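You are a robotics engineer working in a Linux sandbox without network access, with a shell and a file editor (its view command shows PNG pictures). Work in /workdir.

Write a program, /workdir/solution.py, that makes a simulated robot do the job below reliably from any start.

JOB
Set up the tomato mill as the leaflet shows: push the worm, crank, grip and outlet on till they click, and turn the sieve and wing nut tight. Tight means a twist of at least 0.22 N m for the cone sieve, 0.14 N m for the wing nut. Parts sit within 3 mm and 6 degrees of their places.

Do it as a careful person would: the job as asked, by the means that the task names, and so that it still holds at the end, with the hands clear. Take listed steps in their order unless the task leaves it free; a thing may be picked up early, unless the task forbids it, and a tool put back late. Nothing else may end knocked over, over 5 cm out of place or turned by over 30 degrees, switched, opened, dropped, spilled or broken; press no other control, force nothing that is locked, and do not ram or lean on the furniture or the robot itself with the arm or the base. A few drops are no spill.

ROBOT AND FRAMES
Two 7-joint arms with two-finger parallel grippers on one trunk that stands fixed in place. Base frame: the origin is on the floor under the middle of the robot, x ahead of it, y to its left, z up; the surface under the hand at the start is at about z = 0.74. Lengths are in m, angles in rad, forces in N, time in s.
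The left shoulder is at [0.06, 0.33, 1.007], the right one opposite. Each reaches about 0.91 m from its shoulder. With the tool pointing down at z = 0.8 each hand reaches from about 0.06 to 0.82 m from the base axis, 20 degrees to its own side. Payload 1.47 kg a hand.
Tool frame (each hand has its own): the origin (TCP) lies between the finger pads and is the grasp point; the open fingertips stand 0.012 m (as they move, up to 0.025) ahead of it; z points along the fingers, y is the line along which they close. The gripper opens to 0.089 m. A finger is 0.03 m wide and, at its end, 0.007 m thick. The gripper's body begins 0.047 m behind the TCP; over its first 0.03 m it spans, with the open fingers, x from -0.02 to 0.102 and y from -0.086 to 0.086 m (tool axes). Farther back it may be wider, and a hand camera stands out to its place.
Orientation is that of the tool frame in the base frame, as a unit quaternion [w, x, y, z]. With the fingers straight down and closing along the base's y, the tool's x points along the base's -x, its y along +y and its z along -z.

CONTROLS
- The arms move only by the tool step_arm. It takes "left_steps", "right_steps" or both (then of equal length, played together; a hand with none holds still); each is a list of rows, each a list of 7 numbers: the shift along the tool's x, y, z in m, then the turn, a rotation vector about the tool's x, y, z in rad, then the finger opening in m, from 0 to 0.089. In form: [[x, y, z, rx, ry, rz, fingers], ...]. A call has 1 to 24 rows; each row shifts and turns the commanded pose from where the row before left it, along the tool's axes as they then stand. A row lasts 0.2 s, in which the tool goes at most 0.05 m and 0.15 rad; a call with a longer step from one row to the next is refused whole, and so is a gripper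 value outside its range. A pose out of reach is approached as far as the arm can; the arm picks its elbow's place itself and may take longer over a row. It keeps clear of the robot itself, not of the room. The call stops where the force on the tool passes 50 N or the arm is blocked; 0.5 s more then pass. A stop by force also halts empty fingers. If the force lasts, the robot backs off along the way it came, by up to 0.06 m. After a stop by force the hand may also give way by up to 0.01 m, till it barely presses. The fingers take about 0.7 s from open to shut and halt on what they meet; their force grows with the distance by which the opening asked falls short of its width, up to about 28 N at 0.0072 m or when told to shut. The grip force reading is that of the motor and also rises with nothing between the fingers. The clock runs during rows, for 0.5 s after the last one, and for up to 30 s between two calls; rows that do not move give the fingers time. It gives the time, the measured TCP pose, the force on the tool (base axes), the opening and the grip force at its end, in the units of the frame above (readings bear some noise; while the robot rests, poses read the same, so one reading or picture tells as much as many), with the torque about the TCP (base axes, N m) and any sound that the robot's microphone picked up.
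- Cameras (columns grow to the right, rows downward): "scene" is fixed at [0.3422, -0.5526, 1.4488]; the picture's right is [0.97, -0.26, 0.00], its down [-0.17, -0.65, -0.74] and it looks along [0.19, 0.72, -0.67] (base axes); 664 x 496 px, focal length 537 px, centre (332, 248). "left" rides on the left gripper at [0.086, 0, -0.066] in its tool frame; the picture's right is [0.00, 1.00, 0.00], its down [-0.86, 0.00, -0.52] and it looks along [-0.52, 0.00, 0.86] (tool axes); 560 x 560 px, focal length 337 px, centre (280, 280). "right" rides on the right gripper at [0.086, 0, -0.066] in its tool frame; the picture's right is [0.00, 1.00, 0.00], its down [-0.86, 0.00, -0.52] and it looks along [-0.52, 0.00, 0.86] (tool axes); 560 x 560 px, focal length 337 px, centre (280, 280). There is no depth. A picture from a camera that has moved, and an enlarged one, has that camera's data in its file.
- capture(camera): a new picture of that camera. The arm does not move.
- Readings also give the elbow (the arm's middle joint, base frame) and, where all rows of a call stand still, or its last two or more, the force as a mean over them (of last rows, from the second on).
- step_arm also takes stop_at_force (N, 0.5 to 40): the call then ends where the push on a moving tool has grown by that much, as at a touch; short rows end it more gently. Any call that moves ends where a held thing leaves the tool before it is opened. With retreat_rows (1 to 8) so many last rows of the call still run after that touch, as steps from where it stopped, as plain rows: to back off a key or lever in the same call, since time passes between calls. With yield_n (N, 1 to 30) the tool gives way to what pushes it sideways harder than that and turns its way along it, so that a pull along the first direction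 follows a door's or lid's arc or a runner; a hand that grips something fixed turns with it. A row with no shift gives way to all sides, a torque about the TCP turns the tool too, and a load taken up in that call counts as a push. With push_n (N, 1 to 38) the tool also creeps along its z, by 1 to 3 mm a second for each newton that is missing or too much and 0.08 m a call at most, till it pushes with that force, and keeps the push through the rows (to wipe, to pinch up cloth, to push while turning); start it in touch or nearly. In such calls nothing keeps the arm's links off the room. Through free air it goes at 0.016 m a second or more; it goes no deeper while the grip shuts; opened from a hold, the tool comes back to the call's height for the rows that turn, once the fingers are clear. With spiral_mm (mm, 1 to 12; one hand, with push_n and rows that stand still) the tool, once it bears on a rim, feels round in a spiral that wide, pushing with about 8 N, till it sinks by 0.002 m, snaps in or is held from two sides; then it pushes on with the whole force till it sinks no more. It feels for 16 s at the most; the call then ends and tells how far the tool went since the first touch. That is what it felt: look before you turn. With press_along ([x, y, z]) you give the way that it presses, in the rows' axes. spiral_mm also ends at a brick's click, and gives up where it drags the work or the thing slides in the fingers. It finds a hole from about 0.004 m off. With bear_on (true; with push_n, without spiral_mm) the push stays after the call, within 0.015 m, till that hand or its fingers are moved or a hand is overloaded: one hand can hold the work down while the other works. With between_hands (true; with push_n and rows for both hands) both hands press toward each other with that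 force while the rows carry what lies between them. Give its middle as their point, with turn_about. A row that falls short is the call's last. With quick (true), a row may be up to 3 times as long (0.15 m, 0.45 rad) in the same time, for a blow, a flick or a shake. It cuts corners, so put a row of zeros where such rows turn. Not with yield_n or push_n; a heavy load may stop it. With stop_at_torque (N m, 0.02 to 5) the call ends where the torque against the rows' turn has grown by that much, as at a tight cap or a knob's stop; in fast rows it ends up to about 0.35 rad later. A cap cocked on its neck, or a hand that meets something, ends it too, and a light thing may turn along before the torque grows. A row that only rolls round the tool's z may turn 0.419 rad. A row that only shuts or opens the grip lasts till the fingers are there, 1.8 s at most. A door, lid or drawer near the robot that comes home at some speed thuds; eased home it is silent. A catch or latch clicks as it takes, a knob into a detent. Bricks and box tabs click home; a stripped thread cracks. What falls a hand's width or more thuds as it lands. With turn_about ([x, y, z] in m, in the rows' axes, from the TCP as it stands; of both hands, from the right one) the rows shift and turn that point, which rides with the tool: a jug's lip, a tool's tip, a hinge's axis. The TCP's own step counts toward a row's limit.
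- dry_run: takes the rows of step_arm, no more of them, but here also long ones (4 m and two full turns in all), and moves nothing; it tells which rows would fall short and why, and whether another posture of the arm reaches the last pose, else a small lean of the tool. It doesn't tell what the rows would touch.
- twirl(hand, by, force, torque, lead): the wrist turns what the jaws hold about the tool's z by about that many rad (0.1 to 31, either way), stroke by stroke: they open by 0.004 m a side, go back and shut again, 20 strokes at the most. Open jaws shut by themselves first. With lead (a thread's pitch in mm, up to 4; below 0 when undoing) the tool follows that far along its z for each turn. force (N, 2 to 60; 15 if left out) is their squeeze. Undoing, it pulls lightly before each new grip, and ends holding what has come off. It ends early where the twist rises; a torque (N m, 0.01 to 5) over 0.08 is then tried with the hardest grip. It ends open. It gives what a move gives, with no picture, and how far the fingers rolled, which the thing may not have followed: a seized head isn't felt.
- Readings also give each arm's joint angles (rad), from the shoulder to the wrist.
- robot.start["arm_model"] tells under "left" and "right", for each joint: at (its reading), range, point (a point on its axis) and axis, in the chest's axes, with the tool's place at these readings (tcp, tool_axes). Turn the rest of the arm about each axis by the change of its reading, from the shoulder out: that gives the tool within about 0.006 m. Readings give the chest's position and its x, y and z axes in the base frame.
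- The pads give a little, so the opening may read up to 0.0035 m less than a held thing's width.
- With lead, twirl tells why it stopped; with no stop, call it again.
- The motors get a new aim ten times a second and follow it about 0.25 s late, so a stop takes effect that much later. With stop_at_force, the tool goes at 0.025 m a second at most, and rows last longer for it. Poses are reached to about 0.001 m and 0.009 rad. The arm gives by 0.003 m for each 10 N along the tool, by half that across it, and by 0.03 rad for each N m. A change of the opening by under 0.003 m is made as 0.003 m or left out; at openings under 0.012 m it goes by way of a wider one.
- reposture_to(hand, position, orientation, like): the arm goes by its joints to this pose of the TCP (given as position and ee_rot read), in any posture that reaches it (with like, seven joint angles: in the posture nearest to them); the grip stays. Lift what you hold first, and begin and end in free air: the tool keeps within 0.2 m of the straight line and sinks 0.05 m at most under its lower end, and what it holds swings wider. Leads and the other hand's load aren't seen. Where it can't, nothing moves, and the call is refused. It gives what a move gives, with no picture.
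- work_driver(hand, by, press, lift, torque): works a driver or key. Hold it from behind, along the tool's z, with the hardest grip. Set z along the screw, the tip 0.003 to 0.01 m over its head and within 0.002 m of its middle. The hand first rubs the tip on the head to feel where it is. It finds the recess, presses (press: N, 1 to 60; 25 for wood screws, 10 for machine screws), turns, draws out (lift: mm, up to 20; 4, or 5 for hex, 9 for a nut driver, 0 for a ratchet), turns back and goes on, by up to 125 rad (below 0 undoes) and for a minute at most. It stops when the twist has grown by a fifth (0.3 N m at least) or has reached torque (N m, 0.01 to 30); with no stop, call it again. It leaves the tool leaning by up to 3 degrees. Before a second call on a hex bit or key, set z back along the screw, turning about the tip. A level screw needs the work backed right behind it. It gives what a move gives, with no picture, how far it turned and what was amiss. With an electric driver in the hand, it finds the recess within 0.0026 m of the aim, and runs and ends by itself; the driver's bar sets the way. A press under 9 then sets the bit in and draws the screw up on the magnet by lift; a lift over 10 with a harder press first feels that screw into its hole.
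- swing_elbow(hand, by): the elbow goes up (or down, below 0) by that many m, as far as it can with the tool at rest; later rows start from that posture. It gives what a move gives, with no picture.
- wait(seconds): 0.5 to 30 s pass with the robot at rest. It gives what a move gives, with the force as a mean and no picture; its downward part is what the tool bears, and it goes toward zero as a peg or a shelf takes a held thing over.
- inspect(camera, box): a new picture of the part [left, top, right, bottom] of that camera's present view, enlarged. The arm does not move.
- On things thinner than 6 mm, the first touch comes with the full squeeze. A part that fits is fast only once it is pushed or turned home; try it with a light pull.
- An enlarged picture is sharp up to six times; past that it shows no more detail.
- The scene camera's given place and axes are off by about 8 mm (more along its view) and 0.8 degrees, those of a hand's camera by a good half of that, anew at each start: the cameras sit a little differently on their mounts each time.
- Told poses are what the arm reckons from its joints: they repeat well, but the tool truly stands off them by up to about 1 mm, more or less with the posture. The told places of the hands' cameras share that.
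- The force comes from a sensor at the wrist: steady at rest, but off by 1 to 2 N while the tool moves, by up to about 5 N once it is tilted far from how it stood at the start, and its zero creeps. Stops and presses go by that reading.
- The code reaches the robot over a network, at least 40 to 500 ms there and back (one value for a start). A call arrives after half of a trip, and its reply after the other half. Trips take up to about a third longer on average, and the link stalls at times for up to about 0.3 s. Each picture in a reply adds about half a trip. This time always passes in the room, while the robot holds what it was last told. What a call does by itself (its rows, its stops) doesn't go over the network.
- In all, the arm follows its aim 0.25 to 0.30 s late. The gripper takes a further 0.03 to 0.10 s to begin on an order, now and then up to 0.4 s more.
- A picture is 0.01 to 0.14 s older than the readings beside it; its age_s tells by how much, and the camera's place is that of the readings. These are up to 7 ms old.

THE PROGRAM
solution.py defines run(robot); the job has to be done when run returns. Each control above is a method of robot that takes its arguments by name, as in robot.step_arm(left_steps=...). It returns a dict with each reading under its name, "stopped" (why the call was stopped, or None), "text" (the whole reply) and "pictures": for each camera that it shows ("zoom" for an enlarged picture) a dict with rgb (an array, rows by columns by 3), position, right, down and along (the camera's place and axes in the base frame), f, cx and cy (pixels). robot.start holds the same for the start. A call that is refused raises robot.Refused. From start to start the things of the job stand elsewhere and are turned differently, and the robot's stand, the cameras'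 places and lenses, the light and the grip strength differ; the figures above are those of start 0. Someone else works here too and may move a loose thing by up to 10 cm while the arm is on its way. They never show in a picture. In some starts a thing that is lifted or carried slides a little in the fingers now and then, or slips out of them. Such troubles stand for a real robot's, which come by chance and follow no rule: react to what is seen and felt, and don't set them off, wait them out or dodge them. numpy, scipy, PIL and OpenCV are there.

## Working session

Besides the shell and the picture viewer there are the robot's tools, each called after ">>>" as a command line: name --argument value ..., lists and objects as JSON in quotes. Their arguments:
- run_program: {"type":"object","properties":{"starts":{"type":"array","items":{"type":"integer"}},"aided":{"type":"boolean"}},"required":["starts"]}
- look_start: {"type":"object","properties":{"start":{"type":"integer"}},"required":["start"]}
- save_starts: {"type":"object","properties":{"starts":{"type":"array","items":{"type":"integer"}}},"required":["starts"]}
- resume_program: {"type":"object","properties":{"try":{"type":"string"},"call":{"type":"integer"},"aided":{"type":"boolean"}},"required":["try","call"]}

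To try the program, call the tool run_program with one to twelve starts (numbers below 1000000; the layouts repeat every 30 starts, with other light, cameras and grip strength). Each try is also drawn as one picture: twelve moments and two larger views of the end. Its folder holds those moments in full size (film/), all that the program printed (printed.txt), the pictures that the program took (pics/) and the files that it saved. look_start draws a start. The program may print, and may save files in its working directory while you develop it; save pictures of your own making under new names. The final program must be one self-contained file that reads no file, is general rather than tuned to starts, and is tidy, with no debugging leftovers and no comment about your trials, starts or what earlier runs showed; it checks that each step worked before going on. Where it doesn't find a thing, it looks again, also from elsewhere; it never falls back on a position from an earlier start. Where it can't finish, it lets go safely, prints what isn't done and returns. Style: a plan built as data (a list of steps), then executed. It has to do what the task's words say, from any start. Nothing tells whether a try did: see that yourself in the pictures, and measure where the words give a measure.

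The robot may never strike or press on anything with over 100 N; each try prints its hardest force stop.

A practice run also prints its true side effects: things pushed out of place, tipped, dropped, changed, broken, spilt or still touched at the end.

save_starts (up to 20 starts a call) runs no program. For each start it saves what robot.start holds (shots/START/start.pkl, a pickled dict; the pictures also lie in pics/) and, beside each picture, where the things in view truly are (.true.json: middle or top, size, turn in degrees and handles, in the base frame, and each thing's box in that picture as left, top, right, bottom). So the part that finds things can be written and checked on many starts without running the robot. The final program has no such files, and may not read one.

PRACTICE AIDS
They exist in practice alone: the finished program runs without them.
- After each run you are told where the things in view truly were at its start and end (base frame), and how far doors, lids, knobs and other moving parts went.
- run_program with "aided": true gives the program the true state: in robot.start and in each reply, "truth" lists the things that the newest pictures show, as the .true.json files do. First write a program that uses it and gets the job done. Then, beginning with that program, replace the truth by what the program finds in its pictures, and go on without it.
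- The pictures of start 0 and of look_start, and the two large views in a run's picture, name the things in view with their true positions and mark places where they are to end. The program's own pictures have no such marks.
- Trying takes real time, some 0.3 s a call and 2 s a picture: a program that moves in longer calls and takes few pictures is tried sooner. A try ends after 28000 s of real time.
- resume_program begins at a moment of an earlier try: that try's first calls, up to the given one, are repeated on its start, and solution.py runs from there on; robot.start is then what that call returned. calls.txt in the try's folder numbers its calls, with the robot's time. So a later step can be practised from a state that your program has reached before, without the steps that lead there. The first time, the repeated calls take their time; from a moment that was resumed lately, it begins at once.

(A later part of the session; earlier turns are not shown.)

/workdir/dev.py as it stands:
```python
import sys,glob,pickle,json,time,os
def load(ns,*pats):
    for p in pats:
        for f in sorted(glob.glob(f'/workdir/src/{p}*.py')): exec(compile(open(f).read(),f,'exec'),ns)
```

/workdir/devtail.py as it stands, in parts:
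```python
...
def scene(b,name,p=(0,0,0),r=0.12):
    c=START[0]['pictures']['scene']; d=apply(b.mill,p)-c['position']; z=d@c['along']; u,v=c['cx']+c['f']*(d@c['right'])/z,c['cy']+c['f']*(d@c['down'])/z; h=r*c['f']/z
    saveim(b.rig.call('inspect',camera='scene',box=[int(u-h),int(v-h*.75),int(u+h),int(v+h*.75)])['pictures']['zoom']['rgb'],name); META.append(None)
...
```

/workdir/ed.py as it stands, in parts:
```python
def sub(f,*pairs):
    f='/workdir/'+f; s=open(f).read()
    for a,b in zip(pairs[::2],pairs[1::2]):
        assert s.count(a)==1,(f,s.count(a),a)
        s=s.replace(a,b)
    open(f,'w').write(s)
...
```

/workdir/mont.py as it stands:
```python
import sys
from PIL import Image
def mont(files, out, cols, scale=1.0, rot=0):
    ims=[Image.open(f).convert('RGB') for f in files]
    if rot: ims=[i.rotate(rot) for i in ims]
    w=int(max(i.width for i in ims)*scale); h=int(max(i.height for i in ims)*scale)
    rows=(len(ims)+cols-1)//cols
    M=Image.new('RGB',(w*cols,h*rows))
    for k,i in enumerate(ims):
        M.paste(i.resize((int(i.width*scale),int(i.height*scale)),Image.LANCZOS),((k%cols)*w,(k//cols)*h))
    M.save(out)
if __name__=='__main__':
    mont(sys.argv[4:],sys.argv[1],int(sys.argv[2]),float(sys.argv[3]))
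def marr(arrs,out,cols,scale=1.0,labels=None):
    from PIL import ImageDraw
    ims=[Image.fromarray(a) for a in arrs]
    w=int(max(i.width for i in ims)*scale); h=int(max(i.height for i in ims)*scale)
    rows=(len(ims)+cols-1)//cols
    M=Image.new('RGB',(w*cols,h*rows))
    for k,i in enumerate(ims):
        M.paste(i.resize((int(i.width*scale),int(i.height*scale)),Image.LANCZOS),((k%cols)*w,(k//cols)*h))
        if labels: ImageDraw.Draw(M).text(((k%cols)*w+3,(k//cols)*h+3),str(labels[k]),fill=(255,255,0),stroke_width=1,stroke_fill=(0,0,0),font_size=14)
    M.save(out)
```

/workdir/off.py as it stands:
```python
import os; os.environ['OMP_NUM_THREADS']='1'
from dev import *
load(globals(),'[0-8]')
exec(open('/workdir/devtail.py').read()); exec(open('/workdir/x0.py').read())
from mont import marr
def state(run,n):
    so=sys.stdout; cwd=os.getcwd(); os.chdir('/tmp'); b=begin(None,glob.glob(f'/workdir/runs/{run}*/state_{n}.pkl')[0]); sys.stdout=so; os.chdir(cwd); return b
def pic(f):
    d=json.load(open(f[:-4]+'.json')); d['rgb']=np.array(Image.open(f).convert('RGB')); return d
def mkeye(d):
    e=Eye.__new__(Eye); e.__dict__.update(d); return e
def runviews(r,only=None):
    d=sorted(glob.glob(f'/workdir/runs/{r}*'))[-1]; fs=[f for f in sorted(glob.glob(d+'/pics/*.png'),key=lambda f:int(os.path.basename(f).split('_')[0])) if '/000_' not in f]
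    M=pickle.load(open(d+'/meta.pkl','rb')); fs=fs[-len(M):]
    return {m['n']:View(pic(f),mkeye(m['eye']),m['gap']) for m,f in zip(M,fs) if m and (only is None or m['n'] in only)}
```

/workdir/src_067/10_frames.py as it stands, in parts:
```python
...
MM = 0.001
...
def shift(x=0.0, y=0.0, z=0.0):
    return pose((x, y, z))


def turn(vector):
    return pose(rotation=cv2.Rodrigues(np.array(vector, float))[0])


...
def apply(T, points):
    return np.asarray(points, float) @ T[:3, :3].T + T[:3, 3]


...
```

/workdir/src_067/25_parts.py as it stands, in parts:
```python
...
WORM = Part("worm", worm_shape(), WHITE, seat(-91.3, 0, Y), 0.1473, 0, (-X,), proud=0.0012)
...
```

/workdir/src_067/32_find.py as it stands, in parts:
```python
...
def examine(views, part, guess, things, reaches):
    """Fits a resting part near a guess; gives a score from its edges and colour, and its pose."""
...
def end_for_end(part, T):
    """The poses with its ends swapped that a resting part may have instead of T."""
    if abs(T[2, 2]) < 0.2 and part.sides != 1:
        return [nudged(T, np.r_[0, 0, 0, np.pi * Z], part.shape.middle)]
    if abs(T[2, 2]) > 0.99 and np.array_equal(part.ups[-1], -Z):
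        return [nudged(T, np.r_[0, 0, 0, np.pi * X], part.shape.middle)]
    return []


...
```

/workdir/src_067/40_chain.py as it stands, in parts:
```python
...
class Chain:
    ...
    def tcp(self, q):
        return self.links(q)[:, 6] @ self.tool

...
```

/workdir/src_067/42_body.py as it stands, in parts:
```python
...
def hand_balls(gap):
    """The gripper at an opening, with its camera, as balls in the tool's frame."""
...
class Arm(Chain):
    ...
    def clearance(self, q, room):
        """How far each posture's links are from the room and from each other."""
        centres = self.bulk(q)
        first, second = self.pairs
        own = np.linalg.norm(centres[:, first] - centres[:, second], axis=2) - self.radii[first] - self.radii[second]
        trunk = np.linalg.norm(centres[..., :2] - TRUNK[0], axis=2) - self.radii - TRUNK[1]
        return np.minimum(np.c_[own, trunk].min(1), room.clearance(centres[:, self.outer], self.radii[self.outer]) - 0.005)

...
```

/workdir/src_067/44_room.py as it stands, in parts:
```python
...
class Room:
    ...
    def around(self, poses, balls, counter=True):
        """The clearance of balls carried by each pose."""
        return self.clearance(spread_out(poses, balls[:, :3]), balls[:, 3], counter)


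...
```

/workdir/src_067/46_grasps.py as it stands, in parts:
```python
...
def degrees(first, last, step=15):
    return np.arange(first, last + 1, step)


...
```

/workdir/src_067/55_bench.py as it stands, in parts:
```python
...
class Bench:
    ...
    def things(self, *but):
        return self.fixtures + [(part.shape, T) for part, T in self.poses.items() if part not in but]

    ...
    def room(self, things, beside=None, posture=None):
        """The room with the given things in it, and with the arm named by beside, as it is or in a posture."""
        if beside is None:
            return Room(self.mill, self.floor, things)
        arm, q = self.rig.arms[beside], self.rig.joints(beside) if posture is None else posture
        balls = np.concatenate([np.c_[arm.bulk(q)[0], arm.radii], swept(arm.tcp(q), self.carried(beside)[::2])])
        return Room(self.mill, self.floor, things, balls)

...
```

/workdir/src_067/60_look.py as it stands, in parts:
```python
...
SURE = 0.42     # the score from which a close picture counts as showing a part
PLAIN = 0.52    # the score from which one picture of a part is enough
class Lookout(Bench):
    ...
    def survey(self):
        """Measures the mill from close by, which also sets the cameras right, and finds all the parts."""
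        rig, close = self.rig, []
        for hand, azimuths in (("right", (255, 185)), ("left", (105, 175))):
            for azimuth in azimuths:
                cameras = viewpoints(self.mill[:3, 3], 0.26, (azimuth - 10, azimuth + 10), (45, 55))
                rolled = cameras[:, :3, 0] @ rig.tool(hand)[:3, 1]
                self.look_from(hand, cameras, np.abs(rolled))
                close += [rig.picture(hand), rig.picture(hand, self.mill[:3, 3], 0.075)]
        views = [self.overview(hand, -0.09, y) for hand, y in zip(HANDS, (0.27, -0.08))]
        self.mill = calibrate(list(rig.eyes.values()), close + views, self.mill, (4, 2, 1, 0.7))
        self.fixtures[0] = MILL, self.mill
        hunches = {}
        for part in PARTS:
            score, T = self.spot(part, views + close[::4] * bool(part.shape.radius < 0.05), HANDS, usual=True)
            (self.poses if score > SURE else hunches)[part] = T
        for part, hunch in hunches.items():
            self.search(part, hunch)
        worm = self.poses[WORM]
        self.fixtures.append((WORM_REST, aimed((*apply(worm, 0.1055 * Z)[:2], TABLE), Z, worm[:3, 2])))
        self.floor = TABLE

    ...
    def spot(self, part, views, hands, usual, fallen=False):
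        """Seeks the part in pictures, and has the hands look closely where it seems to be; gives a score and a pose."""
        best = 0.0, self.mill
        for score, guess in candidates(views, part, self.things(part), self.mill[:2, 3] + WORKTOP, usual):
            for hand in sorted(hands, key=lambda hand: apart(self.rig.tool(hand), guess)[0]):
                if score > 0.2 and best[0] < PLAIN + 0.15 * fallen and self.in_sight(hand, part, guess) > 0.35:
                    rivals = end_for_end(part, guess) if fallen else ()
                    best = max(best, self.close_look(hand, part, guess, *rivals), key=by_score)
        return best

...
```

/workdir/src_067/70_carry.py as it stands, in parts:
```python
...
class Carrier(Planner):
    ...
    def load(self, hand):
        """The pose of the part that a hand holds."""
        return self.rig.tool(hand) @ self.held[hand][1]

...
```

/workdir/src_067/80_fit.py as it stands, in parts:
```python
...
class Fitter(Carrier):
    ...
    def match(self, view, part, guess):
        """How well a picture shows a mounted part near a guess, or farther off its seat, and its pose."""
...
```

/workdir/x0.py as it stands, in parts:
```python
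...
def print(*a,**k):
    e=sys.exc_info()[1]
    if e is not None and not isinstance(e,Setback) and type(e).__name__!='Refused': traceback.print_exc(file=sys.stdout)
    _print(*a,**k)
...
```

View /tmp/m.png

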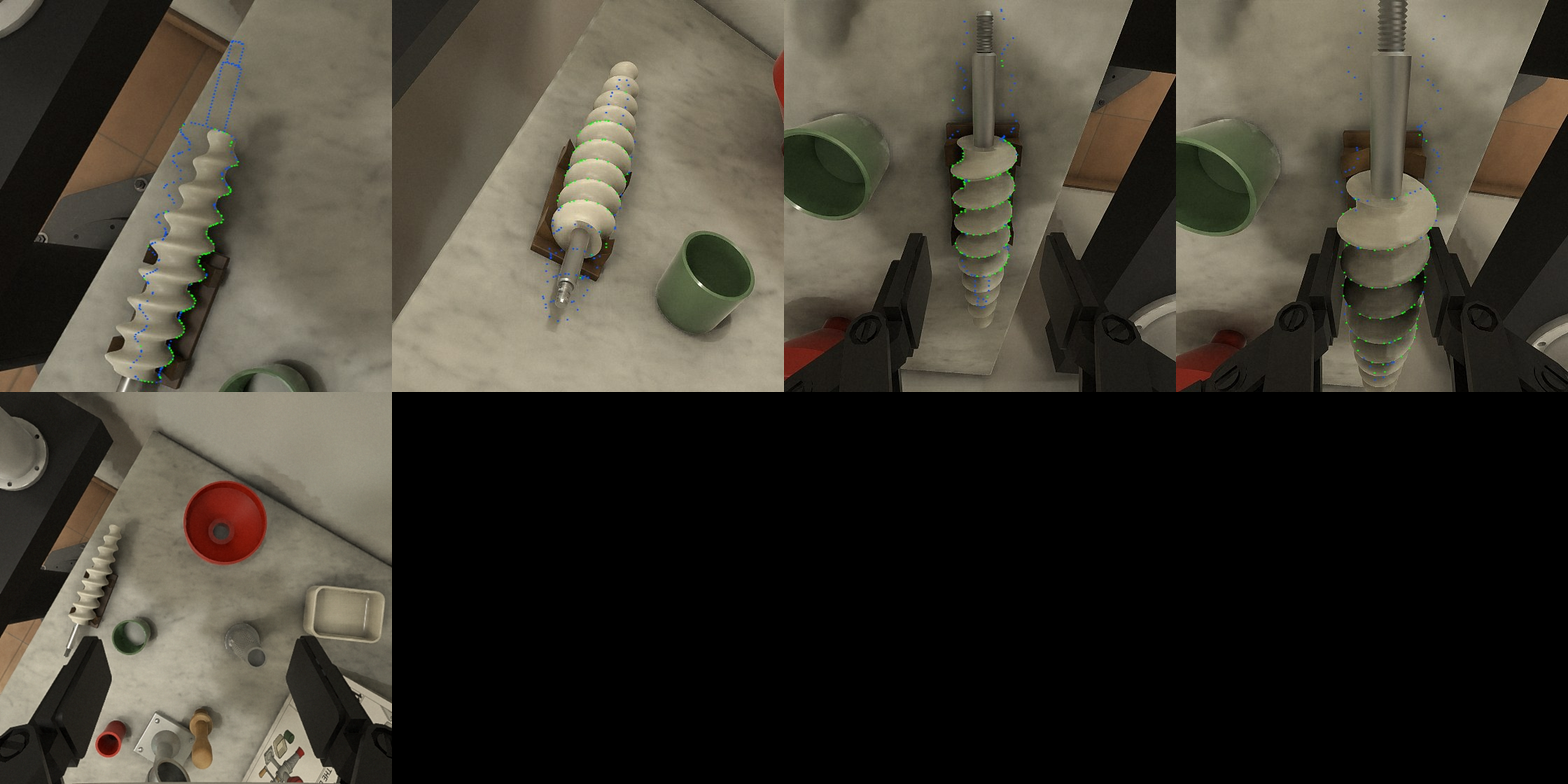

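```bash
cd /workdir && cat > /tmp/p.py <<'EOF'
from ed import *
sub('src/32_find.py','''    if abs(T[2, 2]) < 0.2 and part.sides != 1:
''','''    if part is WORM:    # turned over about a crest, its flights fit again
        return [T @ shift(z=0.204) @ turn(X * np.pi)]
    if abs(T[2, 2]) < 0.2 and part.sides != 1:
''')
sub('src/60_look.py','end_for_end(part, guess) if fallen else ()','end_for_end(part, guess) if fallen or part is WORM else ()',
 '(self.poses if score > SURE else hunches)','(self.poses if score > PLAIN else hunches)')
EOF
PYTHONPATH=. python /tmp/p.py
cat > t39.py <<'EOF'
import glob,re,collections,numpy as np
S=collections.defaultdict(list)
for f in glob.glob('runs/0[56]*/log.txt'):
    L=open(f).read()
    if 'survey done' not in L: continue
    best={}
    for n,s in re.findall(r'close_look \w+ ([a-z ]+) (\d\.\d+) ',L[:L.index('survey done')]): best[n]=max(best.get(n,0),float(s))
    for n in best: S[n].append(best[n])
for n in S: print(n,len(S[n]),sorted(S[n])[:6],np.median(S[n]))
EOF
python t39.py
cat > t40.py <<'EOF'
from off import *
b=state('069_start39',44); V=runviews('069_start39',(40,41,53,79)); T=b.poses[WORM]
for n,v in V.items(): print(n,[(round(s,2),np.round(apply(U,WORM.shape.middle)*1000)) for s,U in [examine([v],WORM,t,b.things(WORM),(4,2.5,1.5,1,0.7)) for t in (T,*end_for_end(WORM,T))]])
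EOF
python t40.py
python - <<'EOF'
import json,glob,re,numpy as np
d=json.load(open(glob.glob('/workdir/shots/6/pics/*scene.true.json')[0]))
t=d['things'] if isinstance(d,dict) else d
print([(x['centre'],x['size']) for x in t if 'stave' in x['name']][:2])
for l in open('/workdir/runs/069_start36/log.txt'):
    m=re.match(r'\s+(\d+) t=\S+ (\w+) (\w) .*?p=\[(.*?)\] F=\[(.*?)\]',l)
    if m:
        p=np.array(m[4].split(),float)
        if np.linalg.norm(p-(-105,-265,-30))<190: print(m[1],m[2][:4],m[3],np.round(p),m[5].split())
    elif '> pick' in l: print(l[:110].strip())
EOF
```

```text
hopper 62 [0.67, 0.71, 0.71, 0.71, 0.72, 0.72] 0.82
outlet 62 [0.55, 0.6, 0.61, 0.61, 0.61, 0.63] 0.825
cup 62 [0.63, 0.66, 0.67, 0.7, 0.7, 0.7] 0.77
pusher 62 [0.75, 0.75, 0.76, 0.76, 0.78, 0.78] 0.82
grip 62 [0.67, 0.85, 0.86, 0.86, 0.86, 0.87] 0.895
bush 62 [0.61, 0.64, 0.65, 0.65, 0.66, 0.67] 0.8
sieve 62 [0.66, 0.66, 0.67, 0.68, 0.69, 0.69] 0.765
dish 62 [0.79, 0.8, 0.8, 0.81, 0.82, 0.84] 0.89
worm 62 [0.44, 0.59, 0.59, 0.59, 0.61, 0.61] 0.67
crank 62 [0.45, 0.49, 0.49, 0.49, 0.51, 0.55] 0.62
wing nut 62 [0.5, 0.55, 0.62, 0.62, 0.63, 0.64] 0.68
40 [(np.float64(0.4), array([313., 183., 766.])), (np.float64(0.78), array([311., 196., 767.]))]
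41 [(np.float64(0.44), array([312., 178., 765.])), (np.float64(0.69), array([310., 197., 765.]))]
53 [(np.float64(0.41), array([311., 188., 765.])), (np.float64(0.69), array([310., 197., 765.]))]
79 [(np.float64(0.48), array([313., 178., 766.])), (np.float64(0.67), array([311., 196., 766.]))]
[([0.595, -0.099, 0.801], [0.026, 0.01, 0.11]), ([0.595, -0.151, 0.801], [0.026, 0.01, 0.11])]
[ 42] > pick (worm Way(0.13 left w40 tilt90 at [-239.   66. -104.] z [-0.01  0.01 -1.  ]))
[ 58] > pick (worm Way(0.17 left w40 tilt90 at [-239.   66. -104.] z [-0.01  0.01 -1.  ]))
[104] > pick (bush Way(0.59 right w28 tilt40 at [-224. -136. -130.] z [ 0.56 -0.32 -0.77]))
117 step r [-226. -135.  -61.] ['0.', '0.1', '-0.2']
120 repo r [  -1. -132.    4.] ['-0.2', '-0.1', '-0.2']
121 wait r [  -1. -132.    4.] ['0.3', '0.2', '-0.3']
123 step r [  -0. -127.    5.] ['-0.2', '-0.3', '0.1']
124 step r [  -1. -126.    4.] ['0.2', '0.', '0.']
130 step r [ -11. -118.   41.] ['-0.1', '0.', '0.1']
[132] > pick (crank Way(1.07 left w8 tilt90 at [-247.  -14. -118.] z [ 0.26  0.02 -0.97]))
147 repo l [ -19. -193.   23.] ['0.5', '-0.4', '-1.3']
157 repo l [ -49. -112.   62.] ['0.7', '-0.6', '0.4']
158 wait l [ -48. -112.   62.] ['0.6', '-0.5', '0.6']
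161 step l [ -48. -112.   62.] ['0.7', '-0.5', '0.5']
163 repo l [  -7. -128.   13.] ['0.7', '-0.3', '0.4']
164 wait l [  -6. -127.   13.] ['0.8', '-0.3', '0.7']
165 step l [  -8. -121.   13.] ['0.6', '-0.7', '0.4']
173 step l [  -6. -124.   12.] ['0.7', '-0.3', '0.2']
174 repo l [ -56. -123.   65.] ['0.9', '-0.4', '0.5']
175 repo l [ -48. -111.   62.] ['0.7', '-0.4', '0.3']
176 wait l [ -48. -111.   62.] ['0.5', '-0.5', '0.4']
[177] > pick (wing nut Way(0.61 right w20 tilt40 at [ -92.  -46. -130.] z [ 0.01  0.64 -0.77]
181 repo r [-90. -90. -53.] ['-0.3', '-0.6', '0.2']
182 wait r [-90. -89. -52.] ['0.', '-0.3', '0.5']
187 step r [-92. -81. -62.] ['-0.1', '-0.4', '0.6']
196 repo r [-94. -83. -81.] ['-0.2', '-0.3', '0.']
197 repo r [-91. -91. -81.] ['-0.2', '-0.5', '-0.1']
198 step r [ -88. -100.  -82.] ['-0.2', '0.', '0.1']
199 step r [ -86. -108.  -82.] ['0.2', '0.', '0.2']
200 step r [ -83. -116.  -81.] ['-0.2', '-0.3', '0.']
201 step r [ -75. -128.  -75.] ['-0.2', '-0.2', '0.']
202 step r [ -69. -139.  -70.] ['-0.2', '-0.3', '-0.1']
203 step r [ -64. -146.  -64.] ['-0.3', '-0.1', '-0.1']
204 step r [ -52. -152.  -40.] ['-0.1', '0.', '-0.1']
205 step r [ -43. -156.  -24.] ['-0.4', '-0.2', '0.2']
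206 step r [ -41. -156.  -14.] ['-0.3', '-0.1', '-0.7']
207 step r [ -39. -156.   -8.] ['-0.4', '0.2', '-0.1']
208 step r [ -36. -154.   -3.] ['-0.1', '-0.3', '-0.2']
209 step r [ -36. -155.   -3.] ['-0.1', '-0.2', '-0.3']
210 step r [ -37. -155.   -0.] ['-0.5', '-0.2', '-0.2']
211 step r [ -36. -154.   -1.] ['-0.1', '-0.2', '-0.5']
212 step r [ -37. -154.   -1.] ['-0.3', '0.4', '-0.2']
213 step r [ -37. -154.   -0.] ['0.', '-0.1', '-0.2']
214 step r [ -36. -155.   -1.] ['-0.1', '-0.2', '-0.4']
215 step r [ -37. -155.   -1.] ['0.1', '0.3', '0.1']
216 step r [ -36. -154.   -2.] ['-0.1', '-0.3', '0.']
217 step r [ -36. -155.    1.] ['-0.5', '-0.2', '0.1']
218 repo r [ -36. -154.    1.] ['-0.2', '-0.2', '0.3']
219 repo r [ -40. -134.   41.] ['0.', '0.2', '-0.1']
220 repo r [  -1. -134.    2.] ['0.', '-0.2', '-0.1']
221 wait r [  -1. -134.    2.] ['-0.1', '-0.3', '-0.1']
223 repo r [  -1. -133.    1.] ['-0.2', '-0.2', '-0.1']
224 wait r [  -1. -133.    1.] ['-0.2', '-0.3', '0.']
226 step r [  -2. -127.    1.] ['-0.4', '-0.5', '-0.1']
227 step r [  -2. -120.    1.] ['-0.4', '-0.6', '0.3']
228 step r [  -3. -114.    1.] ['-0.1', '-0.3', '-0.1']
229 step r [  -3. -110.    2.] ['0.7', '-1.4', '1.']
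230 step r [  -2. -110.    2.] ['0.3', '-4.1', '0.9']
231 step r [  -3. -110.    2.] ['0.', '-0.2', '0.3']
232 step r [ -33. -153.   26.] ['-0.1', '-0.1', '0.5']
234 repo r [ -24. -177.   60.] ['0.', '-0.3', '0.5']
235 repo r [ -33. -161.   43.] ['-0.3', '0.', '0.5']
236 repo r [ -53. -141.   22.] ['0.1', '0.', '0.6']
237 wait r [ -52. -141.   21.] ['0.', '-0.1', '0.1']
238 step r [ -52. -141.   21.] ['-0.1', '-0.1', '0.2']
239 step r [ -45. -134.   19.] ['-0.3', '-0.1', '0.']
240 step r [  -8. -106.    3.] ['-0.3', '0.', '0.1']
241 step r [  -8. -107.    4.] ['0.3', '0.', '1.7']
244 step r [  -3. -115.   22.] ['0.', '-0.2', '0.1']
247 step r [  -8. -107.    2.] ['-0.1', '0.', '0.5']
248 step r [  -7. -107.    3.] ['1.', '-1.2', '3.']
251 step r [  -4. -115.   22.] ['-0.1', '-0.1', '0.']
254 step r [  -8. -106.    4.] ['-0.1', '-0.2', '0.1']
255 step r [  -8. -106.    4.] ['-0.7', '2.5', '2.1']
261 step r [  -9. -107.    4.] ['-0.4', '0.1', '0.1']
262 step r [  -9. -107.    4.] ['-2.6', '-1.8', '2.2']
263 step r [  -7. -107.    7.] ['-3.1', '-4.1', '2.3']
264 step r [  -7. -107.    7.] ['-0.2', '0.', '0.']
274 step r [  -3. -115.   24.] ['0.1', '-0.4', '0.3']
277 step r [  -9. -106.    4.] ['-0.2', '-0.1', '0.6']
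278 step r [  -9. -106.    4.] ['-0.4', '-0.9', '1.3']
282 step r [  -4. -117.   25.] ['-0.5', '-0.4', '0.9']
285 step r [  -8. -107.    4.] ['0.', '-0.5', '0.5']
286 step r [  -8. -107.    4.] ['0.', '-1.3', '0.9']
290 step r [  -4. -117.   24.] ['-0.1', '-0.5', '0.3']
293 step r [  -9. -107.    2.] ['0.', '-0.5', '0.1']
294 step r [  -8. -107.    4.] ['0.1', '-0.6', '2.8']
298 step r [  -8. -107.    3.] ['-0.1', '-0.1', '0.5']
299 step r [  -8. -107.    4.] ['0.2', '-0.1', '1.9']
303 step r [  -9. -107.    3.] ['-0.6', '0.', '0.4']
304 step r [ -53. -140.   21.] ['0.', '-0.2', '0.']
305 repo r [ -62. -139.   45.] ['-0.1', '-0.6', '0.1']
306 repo r [ -73. -155.   54.] ['0.1', '0.2', '0.2']
307 wait r [ -73. -155.   54.] ['0.', '-0.1', '0.2']
[308] > pick (grip Way(0.15 left w25 tilt45 at [-105.   32. -130.] z [ 0.   -0.71 -0.71]))
333 step l [-191. -118.  -53.] ['0.7', '0.', '0.5']
[334] > pick (grip Way(0.28 left w25 tilt82 at [-189.  -33. -118.] z [-0.   0.1 -1. ]))
347 repo l [ -79. -146.    9.] ['0.4', '-0.7', '1.']
348 repo l [ -11. -160.  -23.] ['0.6', '-0.4', '0.8']
349 repo l [ -12. -161.  -79.] ['0.6', '-0.3', '0.6']
350 wait l [ -12. -161.  -78.] ['0.5', '-0.6', '0.6']
352 step l [ -13. -155.  -78.] ['0.7', '-0.7', '0.8']
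353 step l [ -13. -147.  -78.] ['0.3', '-0.7', '0.9']
354 step l [ -12. -136.  -78.] ['-0.6', '-1.4', '0.9']
355 step l [ -13. -128.  -78.] ['0.', '0.1', '1.4']
356 step l [ -13. -120.  -78.] ['-0.7', '-4.6', '3.1']
357 step l [ -13. -120.  -78.] ['0.9', '-8.1', '2.1']
358 step l [ -13. -120.  -78.] ['1.7', '-12.', '0.9']
359 step l [ -14. -119.  -77.] ['1.7', '-15.9', '0.2']
360 step l [ -13. -118.  -77.] ['2.2', '-19.9', '-0.4']
361 step l [ -13. -119.  -77.] ['-0.9', '-2.7', '1.2']
362 step l [ -12. -119.  -78.] ['0.5', '-0.7', '0.8']
363 step l [ -54. -127.  -35.] ['0.6', '-0.3', '0.8']
[364] > pick (sieve Way(0.43 left w43 tilt60 at [   6.  211. -130.] z [ 0.84  0.22 -0.5 ]))
365 repo l [ -64. -139.   35.] ['0.7', '-0.4', '0.3']
[418] > pick (outlet Way(0.22 left w42 tilt60 at [ -34.  102. -130.] z [ 0.84  0.22 -0.5 ]))
[451] > pick (pusher Way(0.83 left w28 tilt15 at [ 101.   29. -130.] z [ 0.25 -0.07 -0.97]))
[474] > pick (hopper Way(0.03 left w7 tilt15 at [-233.  395. -130.] z [-0.22  0.13 -0.97]))
[498] > pick (pusher Way(0.06 left w28 tilt30 at [-210.  -61. -130.] z [-0.25 -0.43 -0.87]))
[528] > pick (cup Way(0.09 left w56 tilt45 at [ -94.  281. -130.] z [ 0.18  0.68 -0.71]))
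[557] > pick (dish Way(0.34 left w4 tilt60 at [  56.  304. -130.] z [ 0.87  0.02 -0.5 ]))
```

```bash
cd /workdir && ls runs/069_start36/state*; ./sh 069_start36 177 197 140 | grep -v "handling\|glance\|close_look"; cat src/42_body.py src/27_hand.py
```

```text
runs/069_start36/state_104.pkl
runs/069_start36/state_132.pkl
runs/069_start36/state_177.pkl
runs/069_start36/state_308.pkl
runs/069_start36/state_364.pkl
runs/069_start36/state_418.pkl
runs/069_start36/state_42.pkl
runs/069_start36/state_451.pkl
runs/069_start36/state_498.pkl
runs/069_start36/state_528.pkl
runs/069_start36/state_557.pkl
runs/069_start36/state_58.pkl
runs/069_start36/state_594.pkl
runs/069_start36/state_614.pkl
[177] on mill crank 0.54 200 [-0.4 -0.13 -0.13] tilt 0.3 roll -1.0 middle [ -0.89 -81.39 -44.47]
[177] SNAPSHOT crank done real 585s cpu 86s
[177] ===== turn the wing nut tight
[177] > put_on (wing nut)
[177] < boxed_in (wing nut) () cpu 0.0
[177] > pick (wing nut Way(0.61 right w20 tilt40 at [ -92. -46. -130.] z [ 0.01 0.64 -0.77]
 178 rp l p=[-329.56 286.07 289.41] F=[0.8 0. 0.4] g=10.6/0.0 dq 0.04 
 179 wait l {'seconds': 0.5} p=[-329.46 286.07 289.41] F=[ 0.7 -0.1 0.4] g=10.6/0.1 
 180 s r p=[-369.62 -273.01 291.54] F=[-0.1 -0.5 0.4] g=36.3/0.0 
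 181 rp r p=[-90.34 -89.74 -53.09] F=[-0.3 -0.6 0.2] g=36.3/0.0 dq 0.01 
 182 wait r {'seconds': 0.5} p=[-90.34 -89.34 -52.48] F=[ 0. -0.3 0.5] g=36.3/0.1 
 187 s r p=[-91.53 -81.3 -62.23] F=[-0.1 -0.4 0.6] g=36.3/0.0 
 188 s r {'stop_at_force': 5} p=[-92.97 -49.49 -99.74] F=[ 0.1 -0.3 0.8] g=36.3/0.1 
 189 s r {'stop_at_force': 4} p=[-90.67 -50.69 -98.45] F=[ 0.1 -0.2 0.8] g=36.3/0.0 
 190 s r {'stop_at_force': 4} p=[ -92.37 -50.59 -100.15] F=[-0.4 -0.3 0.5] g=36.3/0.1 
 191 s r {'stop_at_force': 4} p=[-91.77 -49.99 -99.14] F=[-0.2 0.1 0.5] g=36.3/0.1 
 192 s r p=[-91.77 -49.79 -99.04] F=[-0.4 -0.2 0.3] g=20.1/27.3 
 193 s r {'stop_at_force': 8} p=[-91.46 -49.91 -58.64] F=[-0.1 -0.1 -0.1] g=20.1/28.0 
[194] load wing nut 0.76 change in tool [ 1.22 -0.13 -2.06 0.23 -0.01 0.49] middle [-91.24 -46.62 -76.11]
[194] > line_up (right .)
 195 rp r p=[-94.92 -60.67 -70.64] F=[-0.2 -0.6 0.3] g=20.1/27.7 dq 0.06 
 196 rp r p=[-93.5 -82.53 -80.53] F=[-0.2 -0.3 0. ] g=20.1/27.6 dq 0.08 
 197 rp r p=[-90.99 -90.73 -81.26] F=[-0.2 -0.5 -0.1] g=20.1/28.2 dq 0.07 
# The left arm as strings of balls: link, then (x, y, z, radius) in mm from the shoulder with all joints
# at zero. The right arm is its mirror image.
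ARM_BALLS = (
    (0, ((0, 0, -220, 56), (0, 0, 0, 56))),
    (1, ((0, -70, 0, 52), (0, -92, 85, 40), (0, -5, 185, 52))),
    (2, ((0, 0, 205, 50), (52, 0, 293, 54))),
    (3, ((52, 40, 293, 48), (52, 88, 293, 48), (-25, 90, 370, 44), (-25, 0, 385, 46), (-25, 0, 470, 43))),
    (4, ((-25, 8, 490, 42), (-25, 88, 560, 30), (-25, 78, 635, 42))),
    (5, ((-25, 40, 635, 42), (-25, 0, 635, 44), (-101, 0, 632, 48), (-101, 0, 725, 39))),
)
WRIST = (0, 0, -0.26, 0.06)     # one ball round it, in the tool's frame
TRUNK = (-0.11, 0), 0.06        # the upright column that the robot keeps its arms out of, and its radius


def beads(knots):
    """Balls in m, strung closely through the given (x, y, z, radius) knots in mm."""
    knots = np.array(knots, float)
    runs = [np.linspace(a, b, int(np.linalg.norm((b - a)[:3]) / min(a[3], b[3])) + 1, endpoint=False)
            for a, b in zip(knots, knots[1:])]
    return np.concatenate(runs + [knots[-1:]]) * MM


@functools.lru_cache(maxsize=None)
def hand_balls(gap):
    """The gripper at an opening, with its camera, as balls in the tool's frame."""
    y, z = gap / 2 / MM, fingertip(gap) / MM
    knee = np.interp(gap, (0, 0.04, OPEN), (45, 62, 80)), np.interp(gap, (0, 0.04, OPEN), (-46, -52, -70))
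    strings = [((33, 0, -115, 7), (81, 0, -83, 7)), ((86, 0, -82, 21),)]
    for s in (1, -1):
        strings += [((x, s * (y + 3.5), z - 4, 4.2), (x, s * (y + 3.5), z - 38, 4.2)) for x in (-12, 12)]
        strings += [((-8, s * (y + 3.5), z - 4, 4), (8, s * (y + 3.5), z - 4, 4)),
                    ((0, s * (y + 7.5), z - 15, 7.5), (0, s * (y + 7.5), z - 40, 7.5)),
                    ((-7, s * (y + 12), z - 48, 10), (7, s * (y + 12), z - 48, 10)),
                    ((-12, s * (y + 11), z - 67, 9), (12, s * (y + 11), z - 67, 9)),
                    ((0, s * (y + 14), z - 52, 11), (0, s * knee[0], knee[1], 11), (0, s * 40, -90, 11)),
                    ((0, s * 32, -67, 24), (0, s * 24, -100, 32), (0, s * 16, -135, 36)),
                    ((0, s * 10, -67, 23),), ((0, s * 42, -160, 14),),
                    ((-40, s * 9, -89, 15), (-40, s * 9, -107, 15))]
    return np.concatenate([beads(knots) for knots in strings])


def spread_out(T, points):
    """The points carried by each of many poses."""
    return points @ np.swapaxes(T[..., :3, :3], -1, -2) + T[..., None, :3, 3]


def crowding(clearance, ample):
    """The cost of a clearance: none when it is ample, endless when nothing is left of it."""
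    return np.where(clearance > 0, np.maximum(1 - clearance / ample, 0) ** 2, np.inf)


class Arm(Chain):
    """An arm with its bulk, and a stock of postures over the counter from which to solve for others."""

    def __init__(self, hand, model, chest):
        super().__init__(model, chest)
        mirror = (1, 1 if hand == "left" else -1, 1)
        upright = self.links(np.zeros(7))[0]
        balls = [(link, apply(inverse(upright[link]), self.points[0] + ball[:3] * mirror), ball[3])
                 for link, knots in ARM_BALLS for ball in beads(knots)]
        self.outer = slice(sum(link == 0 for link, _, _ in balls) + 1, len(balls))
        balls += [(6, apply(self.tool, ball[:3]), ball[3]) for ball in hand_balls(OPEN) if ball[3] > 0.02]
        self.link, self.centres, self.radii = (np.array(column) for column in zip(*balls))
        self.pairs = np.nonzero(self.link[:, None] + 3 <= self.link)
        q = np.random.default_rng(0).uniform((-2.6, -1.7, -2.6, 0.3, -2.4, -0.6, 0), (2.6, 1.7, 2.6, 2.9, 2.4, 2.8, 0),
                                             (60000, 7))
        tool = self.tcp(q)
        x, y, z = tool[:, :3, 3].T
        useful = (x > 0.1) & (abs(y) < 0.8) & (z > TABLE - 0.05) & (z < TABLE + 0.5) & (tool[:, 2, 2] < 0.3)
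        self.stock, self.stock_tools = q[useful], tool[useful]
        self.index = cKDTree(self.key(self.stock_tools))

    @staticmethod
    def key(tool):
        return np.concatenate([tool[:, :3, 3] - 0.2 * tool[:, :3, 2], 0.25 * tool[:, :3, 2]], 1)

    def postures(self, goals, each=12):
        """Postures that reach the goals, and the number of the goal for each."""
        near = self.index.query(self.key(goals), each)[1].ravel()
        goal = np.repeat(np.arange(len(goals)), each)
        q, tool = self.stock[near], self.stock_tools[near]
        roll = np.arctan2(*[(tool[:, :3, k] * goals[goal, :3, 0]).sum(1) for k in (1, 0)])
        q[:, 6] = roll * np.sign(self.axes[6] @ self.tool[:3, 2])
        q, reached = self.solve(goals[goal], q, 8)
        backwards = np.cos(q[:, 0]) + np.cos(q[:, 2]) < 0
        q[backwards, :3] = q[backwards, :3] * (1, -1, 1) + (np.pi, 0, np.pi)
        q[:, ::2] = (q[:, ::2] + np.pi) % (2 * np.pi) - np.pi
        good = reached & (self.slack(q) > 0.1)
        return q[good], goal[good]

    def bulk(self, q):
        """The centres of the arm's balls in each posture."""
        T = self.links(q)[:, self.link]
        return (T[..., :3, :3] @ self.centres[:, :, None])[..., 0] + T[..., :3, 3]

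    def clearance(self, q, room):
        """How far each posture's links are from the room and from each other."""
        centres = self.bulk(q)
        first, second = self.pairs
        own = np.linalg.norm(centres[:, first] - centres[:, second], axis=2) - self.radii[first] - self.radii[second]
        trunk = np.linalg.norm(centres[..., :2] - TRUNK[0], axis=2) - self.radii - TRUNK[1]
        return np.minimum(np.c_[own, trunk].min(1), room.clearance(centres[:, self.outer], self.radii[self.outer]) - 0.005)

    def strain(self, q):
        """The cost of postures near a joint's end or near a stretched or folded arm."""
        J = self.jacobian(q)[1]
        agility = np.sqrt(np.maximum(np.linalg.eigvalsh(J @ J.transpose(0, 2, 1))[:, 0], 0))
        return crowding(self.slack(q) - 0.1, 0.35) + 2 * crowding(agility - 0.03, 0.06)


# ---------------------------------------------------------------- the gripper and its camera

CAMERA = aimed((0.0864, 0, -0.0667), (-0.517, 0, 0.856), Y)
OPEN = 0.089


def fingertip(gap):
    """How far the fingertips stand ahead of the TCP; they swing on 55 mm links."""
    return np.sqrt(0.055 ** 2 - (gap / 2 - 0.009) ** 2) - 0.03004


@functools.lru_cache(maxsize=None)
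def fingers(gap):
    """Pads, plates and ribs of both fingers in the tool's frame."""
    solids = []
    for side in (1, -1):
        tip = aimed((0, side * gap / 2, fingertip(gap)), side * Y, -side * X)
        solids += [prism(rounded(14.75, 19, 3) - (0, 20.75), 0.2, 2.2, tip),
                   prism(rounded(16, 20, 4) - (0, 20.55), 2.2, 7.1, tip),
                   prism(rounded(8.2, 22, 5.8) - (0, 31), 7.1, 14, tip)]
    return Shape(*solids)


@functools.lru_cache(maxsize=None)
def knuckles(gap):
    """The rest of the gripper that its camera sees, drawn generously."""
    y, z = gap / 2 / MM, fingertip(gap) / MM
    return Shape(prism(rounded(24, 86, 8), -100, -45),
                 *[prism(rounded(17, 14, 3) + (0, side * (y + 13)), -50, z - 38) for side in (1, -1)],
                 *[prism(rounded(12, 24, 3) + (0, side * (y + 20)), -50, z - 46) for side in (1, -1)])
```

```bash
cd /workdir && cat > t41.py <<'EOF'
# clearance of hand and arm along the logged reposture legs
from off import *
run,a,z=sys.argv[1],int(sys.argv[2]),int(sys.argv[3])
ns=sorted(int(re.findall(r'state_(\d+)',f)[0]) for f in glob.glob(f'runs/{run}/state_*'))
b=state(run,max(n for n in ns if n<=a)); room=b.room([]); full=b.room(b.fixtures+[(p.shape,b.poses[p]) for p in b.mounted])
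for l in open(f'runs/{run}/log.txt'):
    m=re.match(r'\s+(\d+) t=\S+ reposture_to (\w) .*?g=([\d.]+).*like=\[(.*?)\] q=\[(.*?)\]',l)
    if m and a<=int(m[1])<=z:
        h={'l':'left','r':'right'}[m[2]]; arm=b.rig.arms[h]; q=np.array([m[4].split(),m[5].split()],float); hb=hand_balls(float(m[3])*MM)
        T=arm.tcp(q)
        print(m[1],q[1],'hand',room.around(T,hb)*1000,full.around(T,hb)*1000,'arm',arm.clearance(q,room)*1000,'z',T[1,:3,2],'x',T[1,:3,0])
EOF
python t41.py 069_start36 181 237; grep -c "step_arm" runs/069_start36/log.txt; grep "^    20[0-9] " runs/069_start36/log.txt | cut -c1-330 | sed -n '1p;9p'; grep -n REFUSED runs/069_start36/log.txt | head -3
```

```text
181 [ 0.78  0.78 -0.38  1.54  1.25  0.9   1.26] hand [26.23 26.28] [26.23 26.28] arm [35. 35.] z [-0.    0.64 -0.77] x [ 0.   -0.77 -0.64]
195 [ 0.83  0.85 -0.39  1.49  1.33  0.87  0.82] hand [26.1  27.84] [26.1  27.84] arm [35. 35.] z [ 0.01  0.66 -0.75] x [ 0.42 -0.69 -0.59]
196 [ 0.91  0.85 -0.51  1.58  1.51  0.89 -0.09] hand [15.62 18.83] [15.62 18.83] arm [29.52 33.32] z [ 0.06  0.68 -0.73] x [ 0.93 -0.3  -0.2 ]
197 [ 0.91  0.84 -0.52  1.61  1.56  0.87 -0.43] hand [15.3  19.25] [15.3  19.25] arm [21.45 24.75] z [ 0.1   0.69 -0.72] x [ 0.99 -0.12  0.02]
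218 [ 1.22  0.88 -1.01  1.83  2.19  1.02 -2.87] hand [12.32 17.02] [12.32 17.02] arm [35. 35.] z [ 0.45  0.74 -0.49] x [-0.5   0.67  0.55]
219 [ 1.34  0.92 -1.16  1.84  2.24  1.09 -2.84] hand [40. 40.] [40. 40.] arm [35. 35.] z [ 0.45  0.77 -0.45] x [-0.56  0.64  0.53]
220 [ 1.18  1.05 -1.07  1.68  2.3   1.1  -2.84] hand [21.52 21.45] [20.12 19.58] arm [34.8  34.44] z [ 0.46  0.77 -0.45] x [-0.55  0.64  0.53]
223 [ 1.2   1.05 -1.06  1.7   2.37  1.09 -2.91] hand [17.45 21.82] [17.45 12.5 ] arm [28.73 28.88] z [ 0.48  0.77 -0.41] x [-0.57  0.63  0.52]
234 [ 1.13  0.63 -0.84  1.95  2.51  0.87 -1.89] hand [40. 40.] [40. 40.] arm [35. 35.] z [ 0.67  0.69 -0.25] x [ 0.46 -0.12  0.88]
235 [ 1.11  0.61 -0.72  1.93  2.67  0.73 -1.35] hand [26.17 29.69] [26.17 29.69] arm [35. 35.] z [ 0.73  0.63 -0.26] x [ 0.68 -0.59  0.44]
236 [ 1.1   0.6  -0.62  1.92  2.85  0.61 -0.8 ] hand [19.74 16.31] [19.74 16.31] arm [35. 35.] z [ 0.76  0.57 -0.3 ] x [ 0.53 -0.82 -0.22]
316
    200 t=408.2 step_arm r {'stop_at_force': 8} p=[ -83.37 -116.32  -80.85] F=[-0.2 -0.3  0. ] M=[ 0.02 -0.04  0.  ] g=20.1/28.0   right joints allow a turn about the tool's z of: [4.189, -1.745]
    208 t=424.4 step_arm r {'stop_at_force': 8} p=[ -36.48 -154.49   -3.47] F=[-0.1 -0.3 -0.2] M=[ 0.05 -0.05  0.01] g=20.1/27.5   right joints allow a turn about the tool's z of: [6.109, -0.873]
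```

```bash
cd /workdir && python - <<'EOF'
import json,glob,pickle,numpy as np,re
d=json.load(open(glob.glob('/workdir/shots/6/pics/*scene.true.json')[0]))
print(d.keys() if isinstance(d,dict) else 'list')
t=d['things'] if isinstance(d,dict) else d
print({k:v for k,v in d.items() if k!='things'} if isinstance(d,dict) else '')
names={}
for f in glob.glob('/workdir/shots/6/pics/*.true.json'):
    d=json.load(open(f)); t=d['things'] if isinstance(d,dict) else d
    for x in t: names[x['name']]=x
for n,x in names.items():
    if 'oak' not in n: print(n,x.get('centre'),x.get('size'),[k for k in x if k not in('name','centre','size','yaw','tilt','foot_top_z','box')])
O=[]
for r in sorted(glob.glob('/workdir/runs/06[019]_*')):
    fs=glob.glob(r+'/state_*.pkl')
    if fs:
        m=pickle.load(open(fs[0],'rb'))['mill']; p=m[:2,3]*1000-(0,20); O.append([*(p-np.round(p/50)*50),np.degrees(m[1,0])])
print(np.mean(O,0),np.std(O,0),np.abs(O).max(0),len(O))
E={}
for r in sorted(glob.glob('/workdir/runs/06[019]_*')):
    L=open(r+'/log.txt').read()
    for n in('hopper','pusher','dish','cup'):
        m=re.findall(r'on mill '+n+r' \S+ \d+ \[(.*?)\] tilt (\S+).*?middle \[(.*?)\]',L)
        if m: E.setdefault(n,[]).append(np.r_[np.array(m[-1][2].split(),float),float(m[-1][1])])
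for n in E: print(n,np.round(np.mean(E[n],0),2),np.round(np.std(E[n],0),2))
EOF
```

```text
dict_keys(['time_s', 'things'])
{'time_s': 0.0}
brass bush [0.477, 0.034, 0.745] [0.028, 0.028, 0.01] []
red hopper [0.469, 0.563, 0.778] [0.124, 0.124, 0.076] []
beech pusher [0.801, 0.198, 0.796] [0.038, 0.038, 0.113] []
sauce dish [0.755, 0.472, 0.758] [0.085, 0.115, 0.036] []
skin cup [0.607, 0.45, 0.763] [0.056, 0.055, 0.046] []
white worm [0.498, 0.344, 0.766] [0.04, 0.04, 0.233] []
cone sieve [0.622, 0.36, 0.794] [0.06, 0.06, 0.109] []
skin outlet [0.666, 0.271, 0.759] [0.042, 0.042, 0.038] []
mill crank [0.5, 0.134, 0.752] [0.115, 0.025, 0.05] []
wing nut [0.609, 0.123, 0.753] [0.042, 0.02, 0.025] []
crank grip [0.596, 0.201, 0.768] [0.025, 0.025, 0.057] []
strainer disc [0.49, -0.115, 0.752] [0.094, 0.094, 0.024] []
[ 0.03797652 -0.78361745  0.03613367] [0.5775167  0.54487002 0.06410863] [1.555155   1.71306756 0.13111939] 24
hopper [ 5.700e-01 -2.000e-02  7.511e+01  1.400e-01] [0.4  0.4  0.31 0.07]
pusher [-0.21 -0.3  87.69  0.21] [0.61 0.72 0.44 0.14]
dish [   0.13  102.56 -112.03    0.  ] [0.55 0.49 0.14 0.  ]
cup [-4.0000e-02  1.8793e+02 -1.0676e+02  0.0000e+00] [0.59 0.5  0.07 0.  ]
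```

View /workdir/start0/pics/000_scene.png

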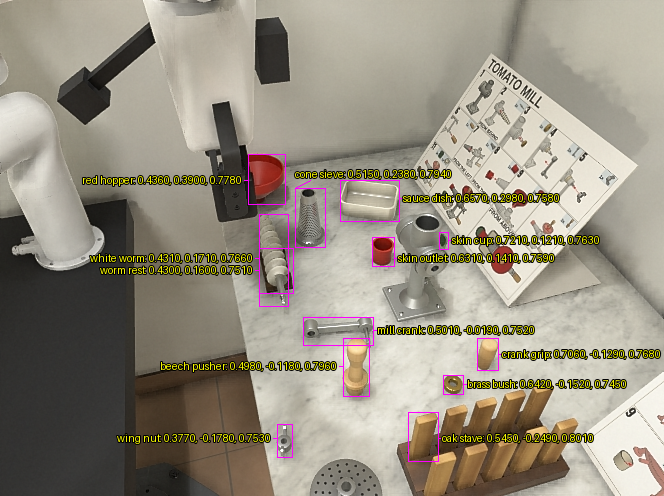

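```bash
cd /workdir && awk '/===== turn the sieve/,/> tighten/' runs/069_start33/log.txt | grep -v "^    \|twist\|handling\|boxed_in\|glance" | cut -c1-150 | head -40; grep -n "no free way" -B12 runs/069_start33/log.txt | grep -v handling | cut -c1-150;  grep -n "no free way" -A8 runs/069_start33/log.txt | grep -v handling | cut -c1-150
```

```text
[398] ===== turn the sieve tight
[398] > put_on (sieve)
[398] > pick (sieve Way(0.13 left w43 tilt50 at [-230. -160. -130.] z [ 0.74  0.2  -0.64]))
[405] close_look left sieve 0.65 [320.44 -40.17 794.35] moved [0.52 0.  ]
[412] load sieve 0.7436185178593242 change in tool [ 0.25  0.01  0.13  0.11  0.4  -0.32] middle [-229.84 -159.15  -36.  ]
[412] > line_up (left .)
turn the sieve tight: the left arm stopped on its way: stopped (left hand): the held thing left the tool; the commanded pose is now the measured one
[414] SNAPSHOT setback real 1110s cpu 162s
[416] > search (sieve .)
[420] close_look left sieve 0.79 [355.66  67.04 794.35] moved [0.26 0.  ]
[420] > put_on (sieve)
[420] > pick (sieve Way(0.06 left w43 tilt50 at [-195.  -52. -130.] z [-0.38 -0.66 -0.64]))
[425] close_look left sieve 0.8 [356.23  67.41 794.34] moved [0.68 0.  ]
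[432] load sieve 0.8114800696304604 change in tool [-0.01 -0.21 -0.27  0.06  0.3  -0.02] middle [-193.56  -50.94  -35.08]
[432] > line_up (left .)
[440] load sieve 0.7329761746969303 change in tool [-0.07 -0.02  0.02  0.05 -0.06 -0.02] middle [  0.01 206.81   0.64]
[441] < line_up (left .) . cpu 0.7
[441] > slide (left . . . True True)
[445] < slide (left . . . True True) True cpu 0.0
[445] > tighten (sieve)
848-    635 t=1123.5 wait l {'seconds': 0.5} p=[-27.85  62.27 -76.87] F=[-0.9 -0.7 -0.7] M=[-0.02  0.02  0.06] g=4.0/25.7   
849-[636] load dish 0.7730442581962838 change in tool [-0.13 -0.01  0.68 -0.05  0.82 -0.  ] middle [   0.54  102.81 -101.19]
850-    637 t=1124.8 step_arm l  p=[-29.31  62.   -82.09] F=[-0.9 -0.7 -0.6] M=[-0.01  0.06  0.06] g=4.0/25.9   left joints allow a turn about the too
851-[637] < line_up (left .) . cpu 3.1
852-[637] > slide (left . . . False True)
853-    638 t=1126.5 step_arm l {'stop_at_force': 4} p=[-28.61  61.7  -86.69] F=[-1.2 -0.8  1.8] M=[0.06 0.13 0.06] g=4.0/25.3  STOP left joints allow
854-    639 t=1128.1 step_arm l {'push_n': 1.8000061865832155, 'press_along': [0.7476115670338568, -0.0029589366359528153, 0.664129648134432], 'yield_
855-[639] < slide (left . . . False True) True cpu 0.0
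856-[639] > true_up (dish)
857-    640 t=1129.1 step_arm l  p=[-28.71  61.8  -86.59] F=[-1.  -0.8  1. ] M=[0.05 0.01 0.06] g=15.8/0.1   left joints allow a turn about the tool's
858-    641 t=1132.1 step_arm l {'stop_at_force': 15} p=[-73.49  60.77 -46.17] F=[-0.8 -0.6  0.8] M=[ 0.05 -0.01  0.06] g=15.8/0.1   left joints allow
859-[641] on mill dish 0.12 185 [ 0.16 -0.09  1.52] tilt 0.4 roll -179.7 middle [  -0.24  102.87 -110.48]
860:set the dish under the sieve: the left arm finds no free way
860:set the dish under the sieve: the left arm finds no free way
861-[641] SNAPSHOT setback real 1536s cpu 202s
862-[641] > true_up (dish)
863-    642 t=1137.5 reposture_to l  p=[-201.45  -98.74   58.57] F=[-1.  -0.8  0.9] M=[ 0.01 -0.01  0.  ] g=15.8/0.0 dq 0.02 like=[ 2.78  0.34 -1.62  
864-    643 t=1141.5 reposture_to l  p=[-78.39  64.26 -36.17] F=[-0.9 -0.8  0.9] M=[-0.02  0.   -0.02] g=15.8/0.0 dq 0.03 like=[-0.08  0.24  0.8   2.4
865-    644 t=1142.6 wait l {'seconds': 0.5} p=[-78.59  64.26 -36.37] F=[-1.  -0.8  1. ] M=[-0.02 -0.01 -0.02] g=15.8/0.0   
866-[645] on mill dish 0.71 208 [ 0.36  0.33 -0.2 ] tilt 0.0 roll -179.1 middle [  -0.54  103.06 -112.2 ]
867-[645] > check (dish)
868-[646] on mill dish 0.72 209 [ 0.36  0.33 -0.17] tilt 0.0 roll -179.1 middle [  -0.54  103.06 -112.17]
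```

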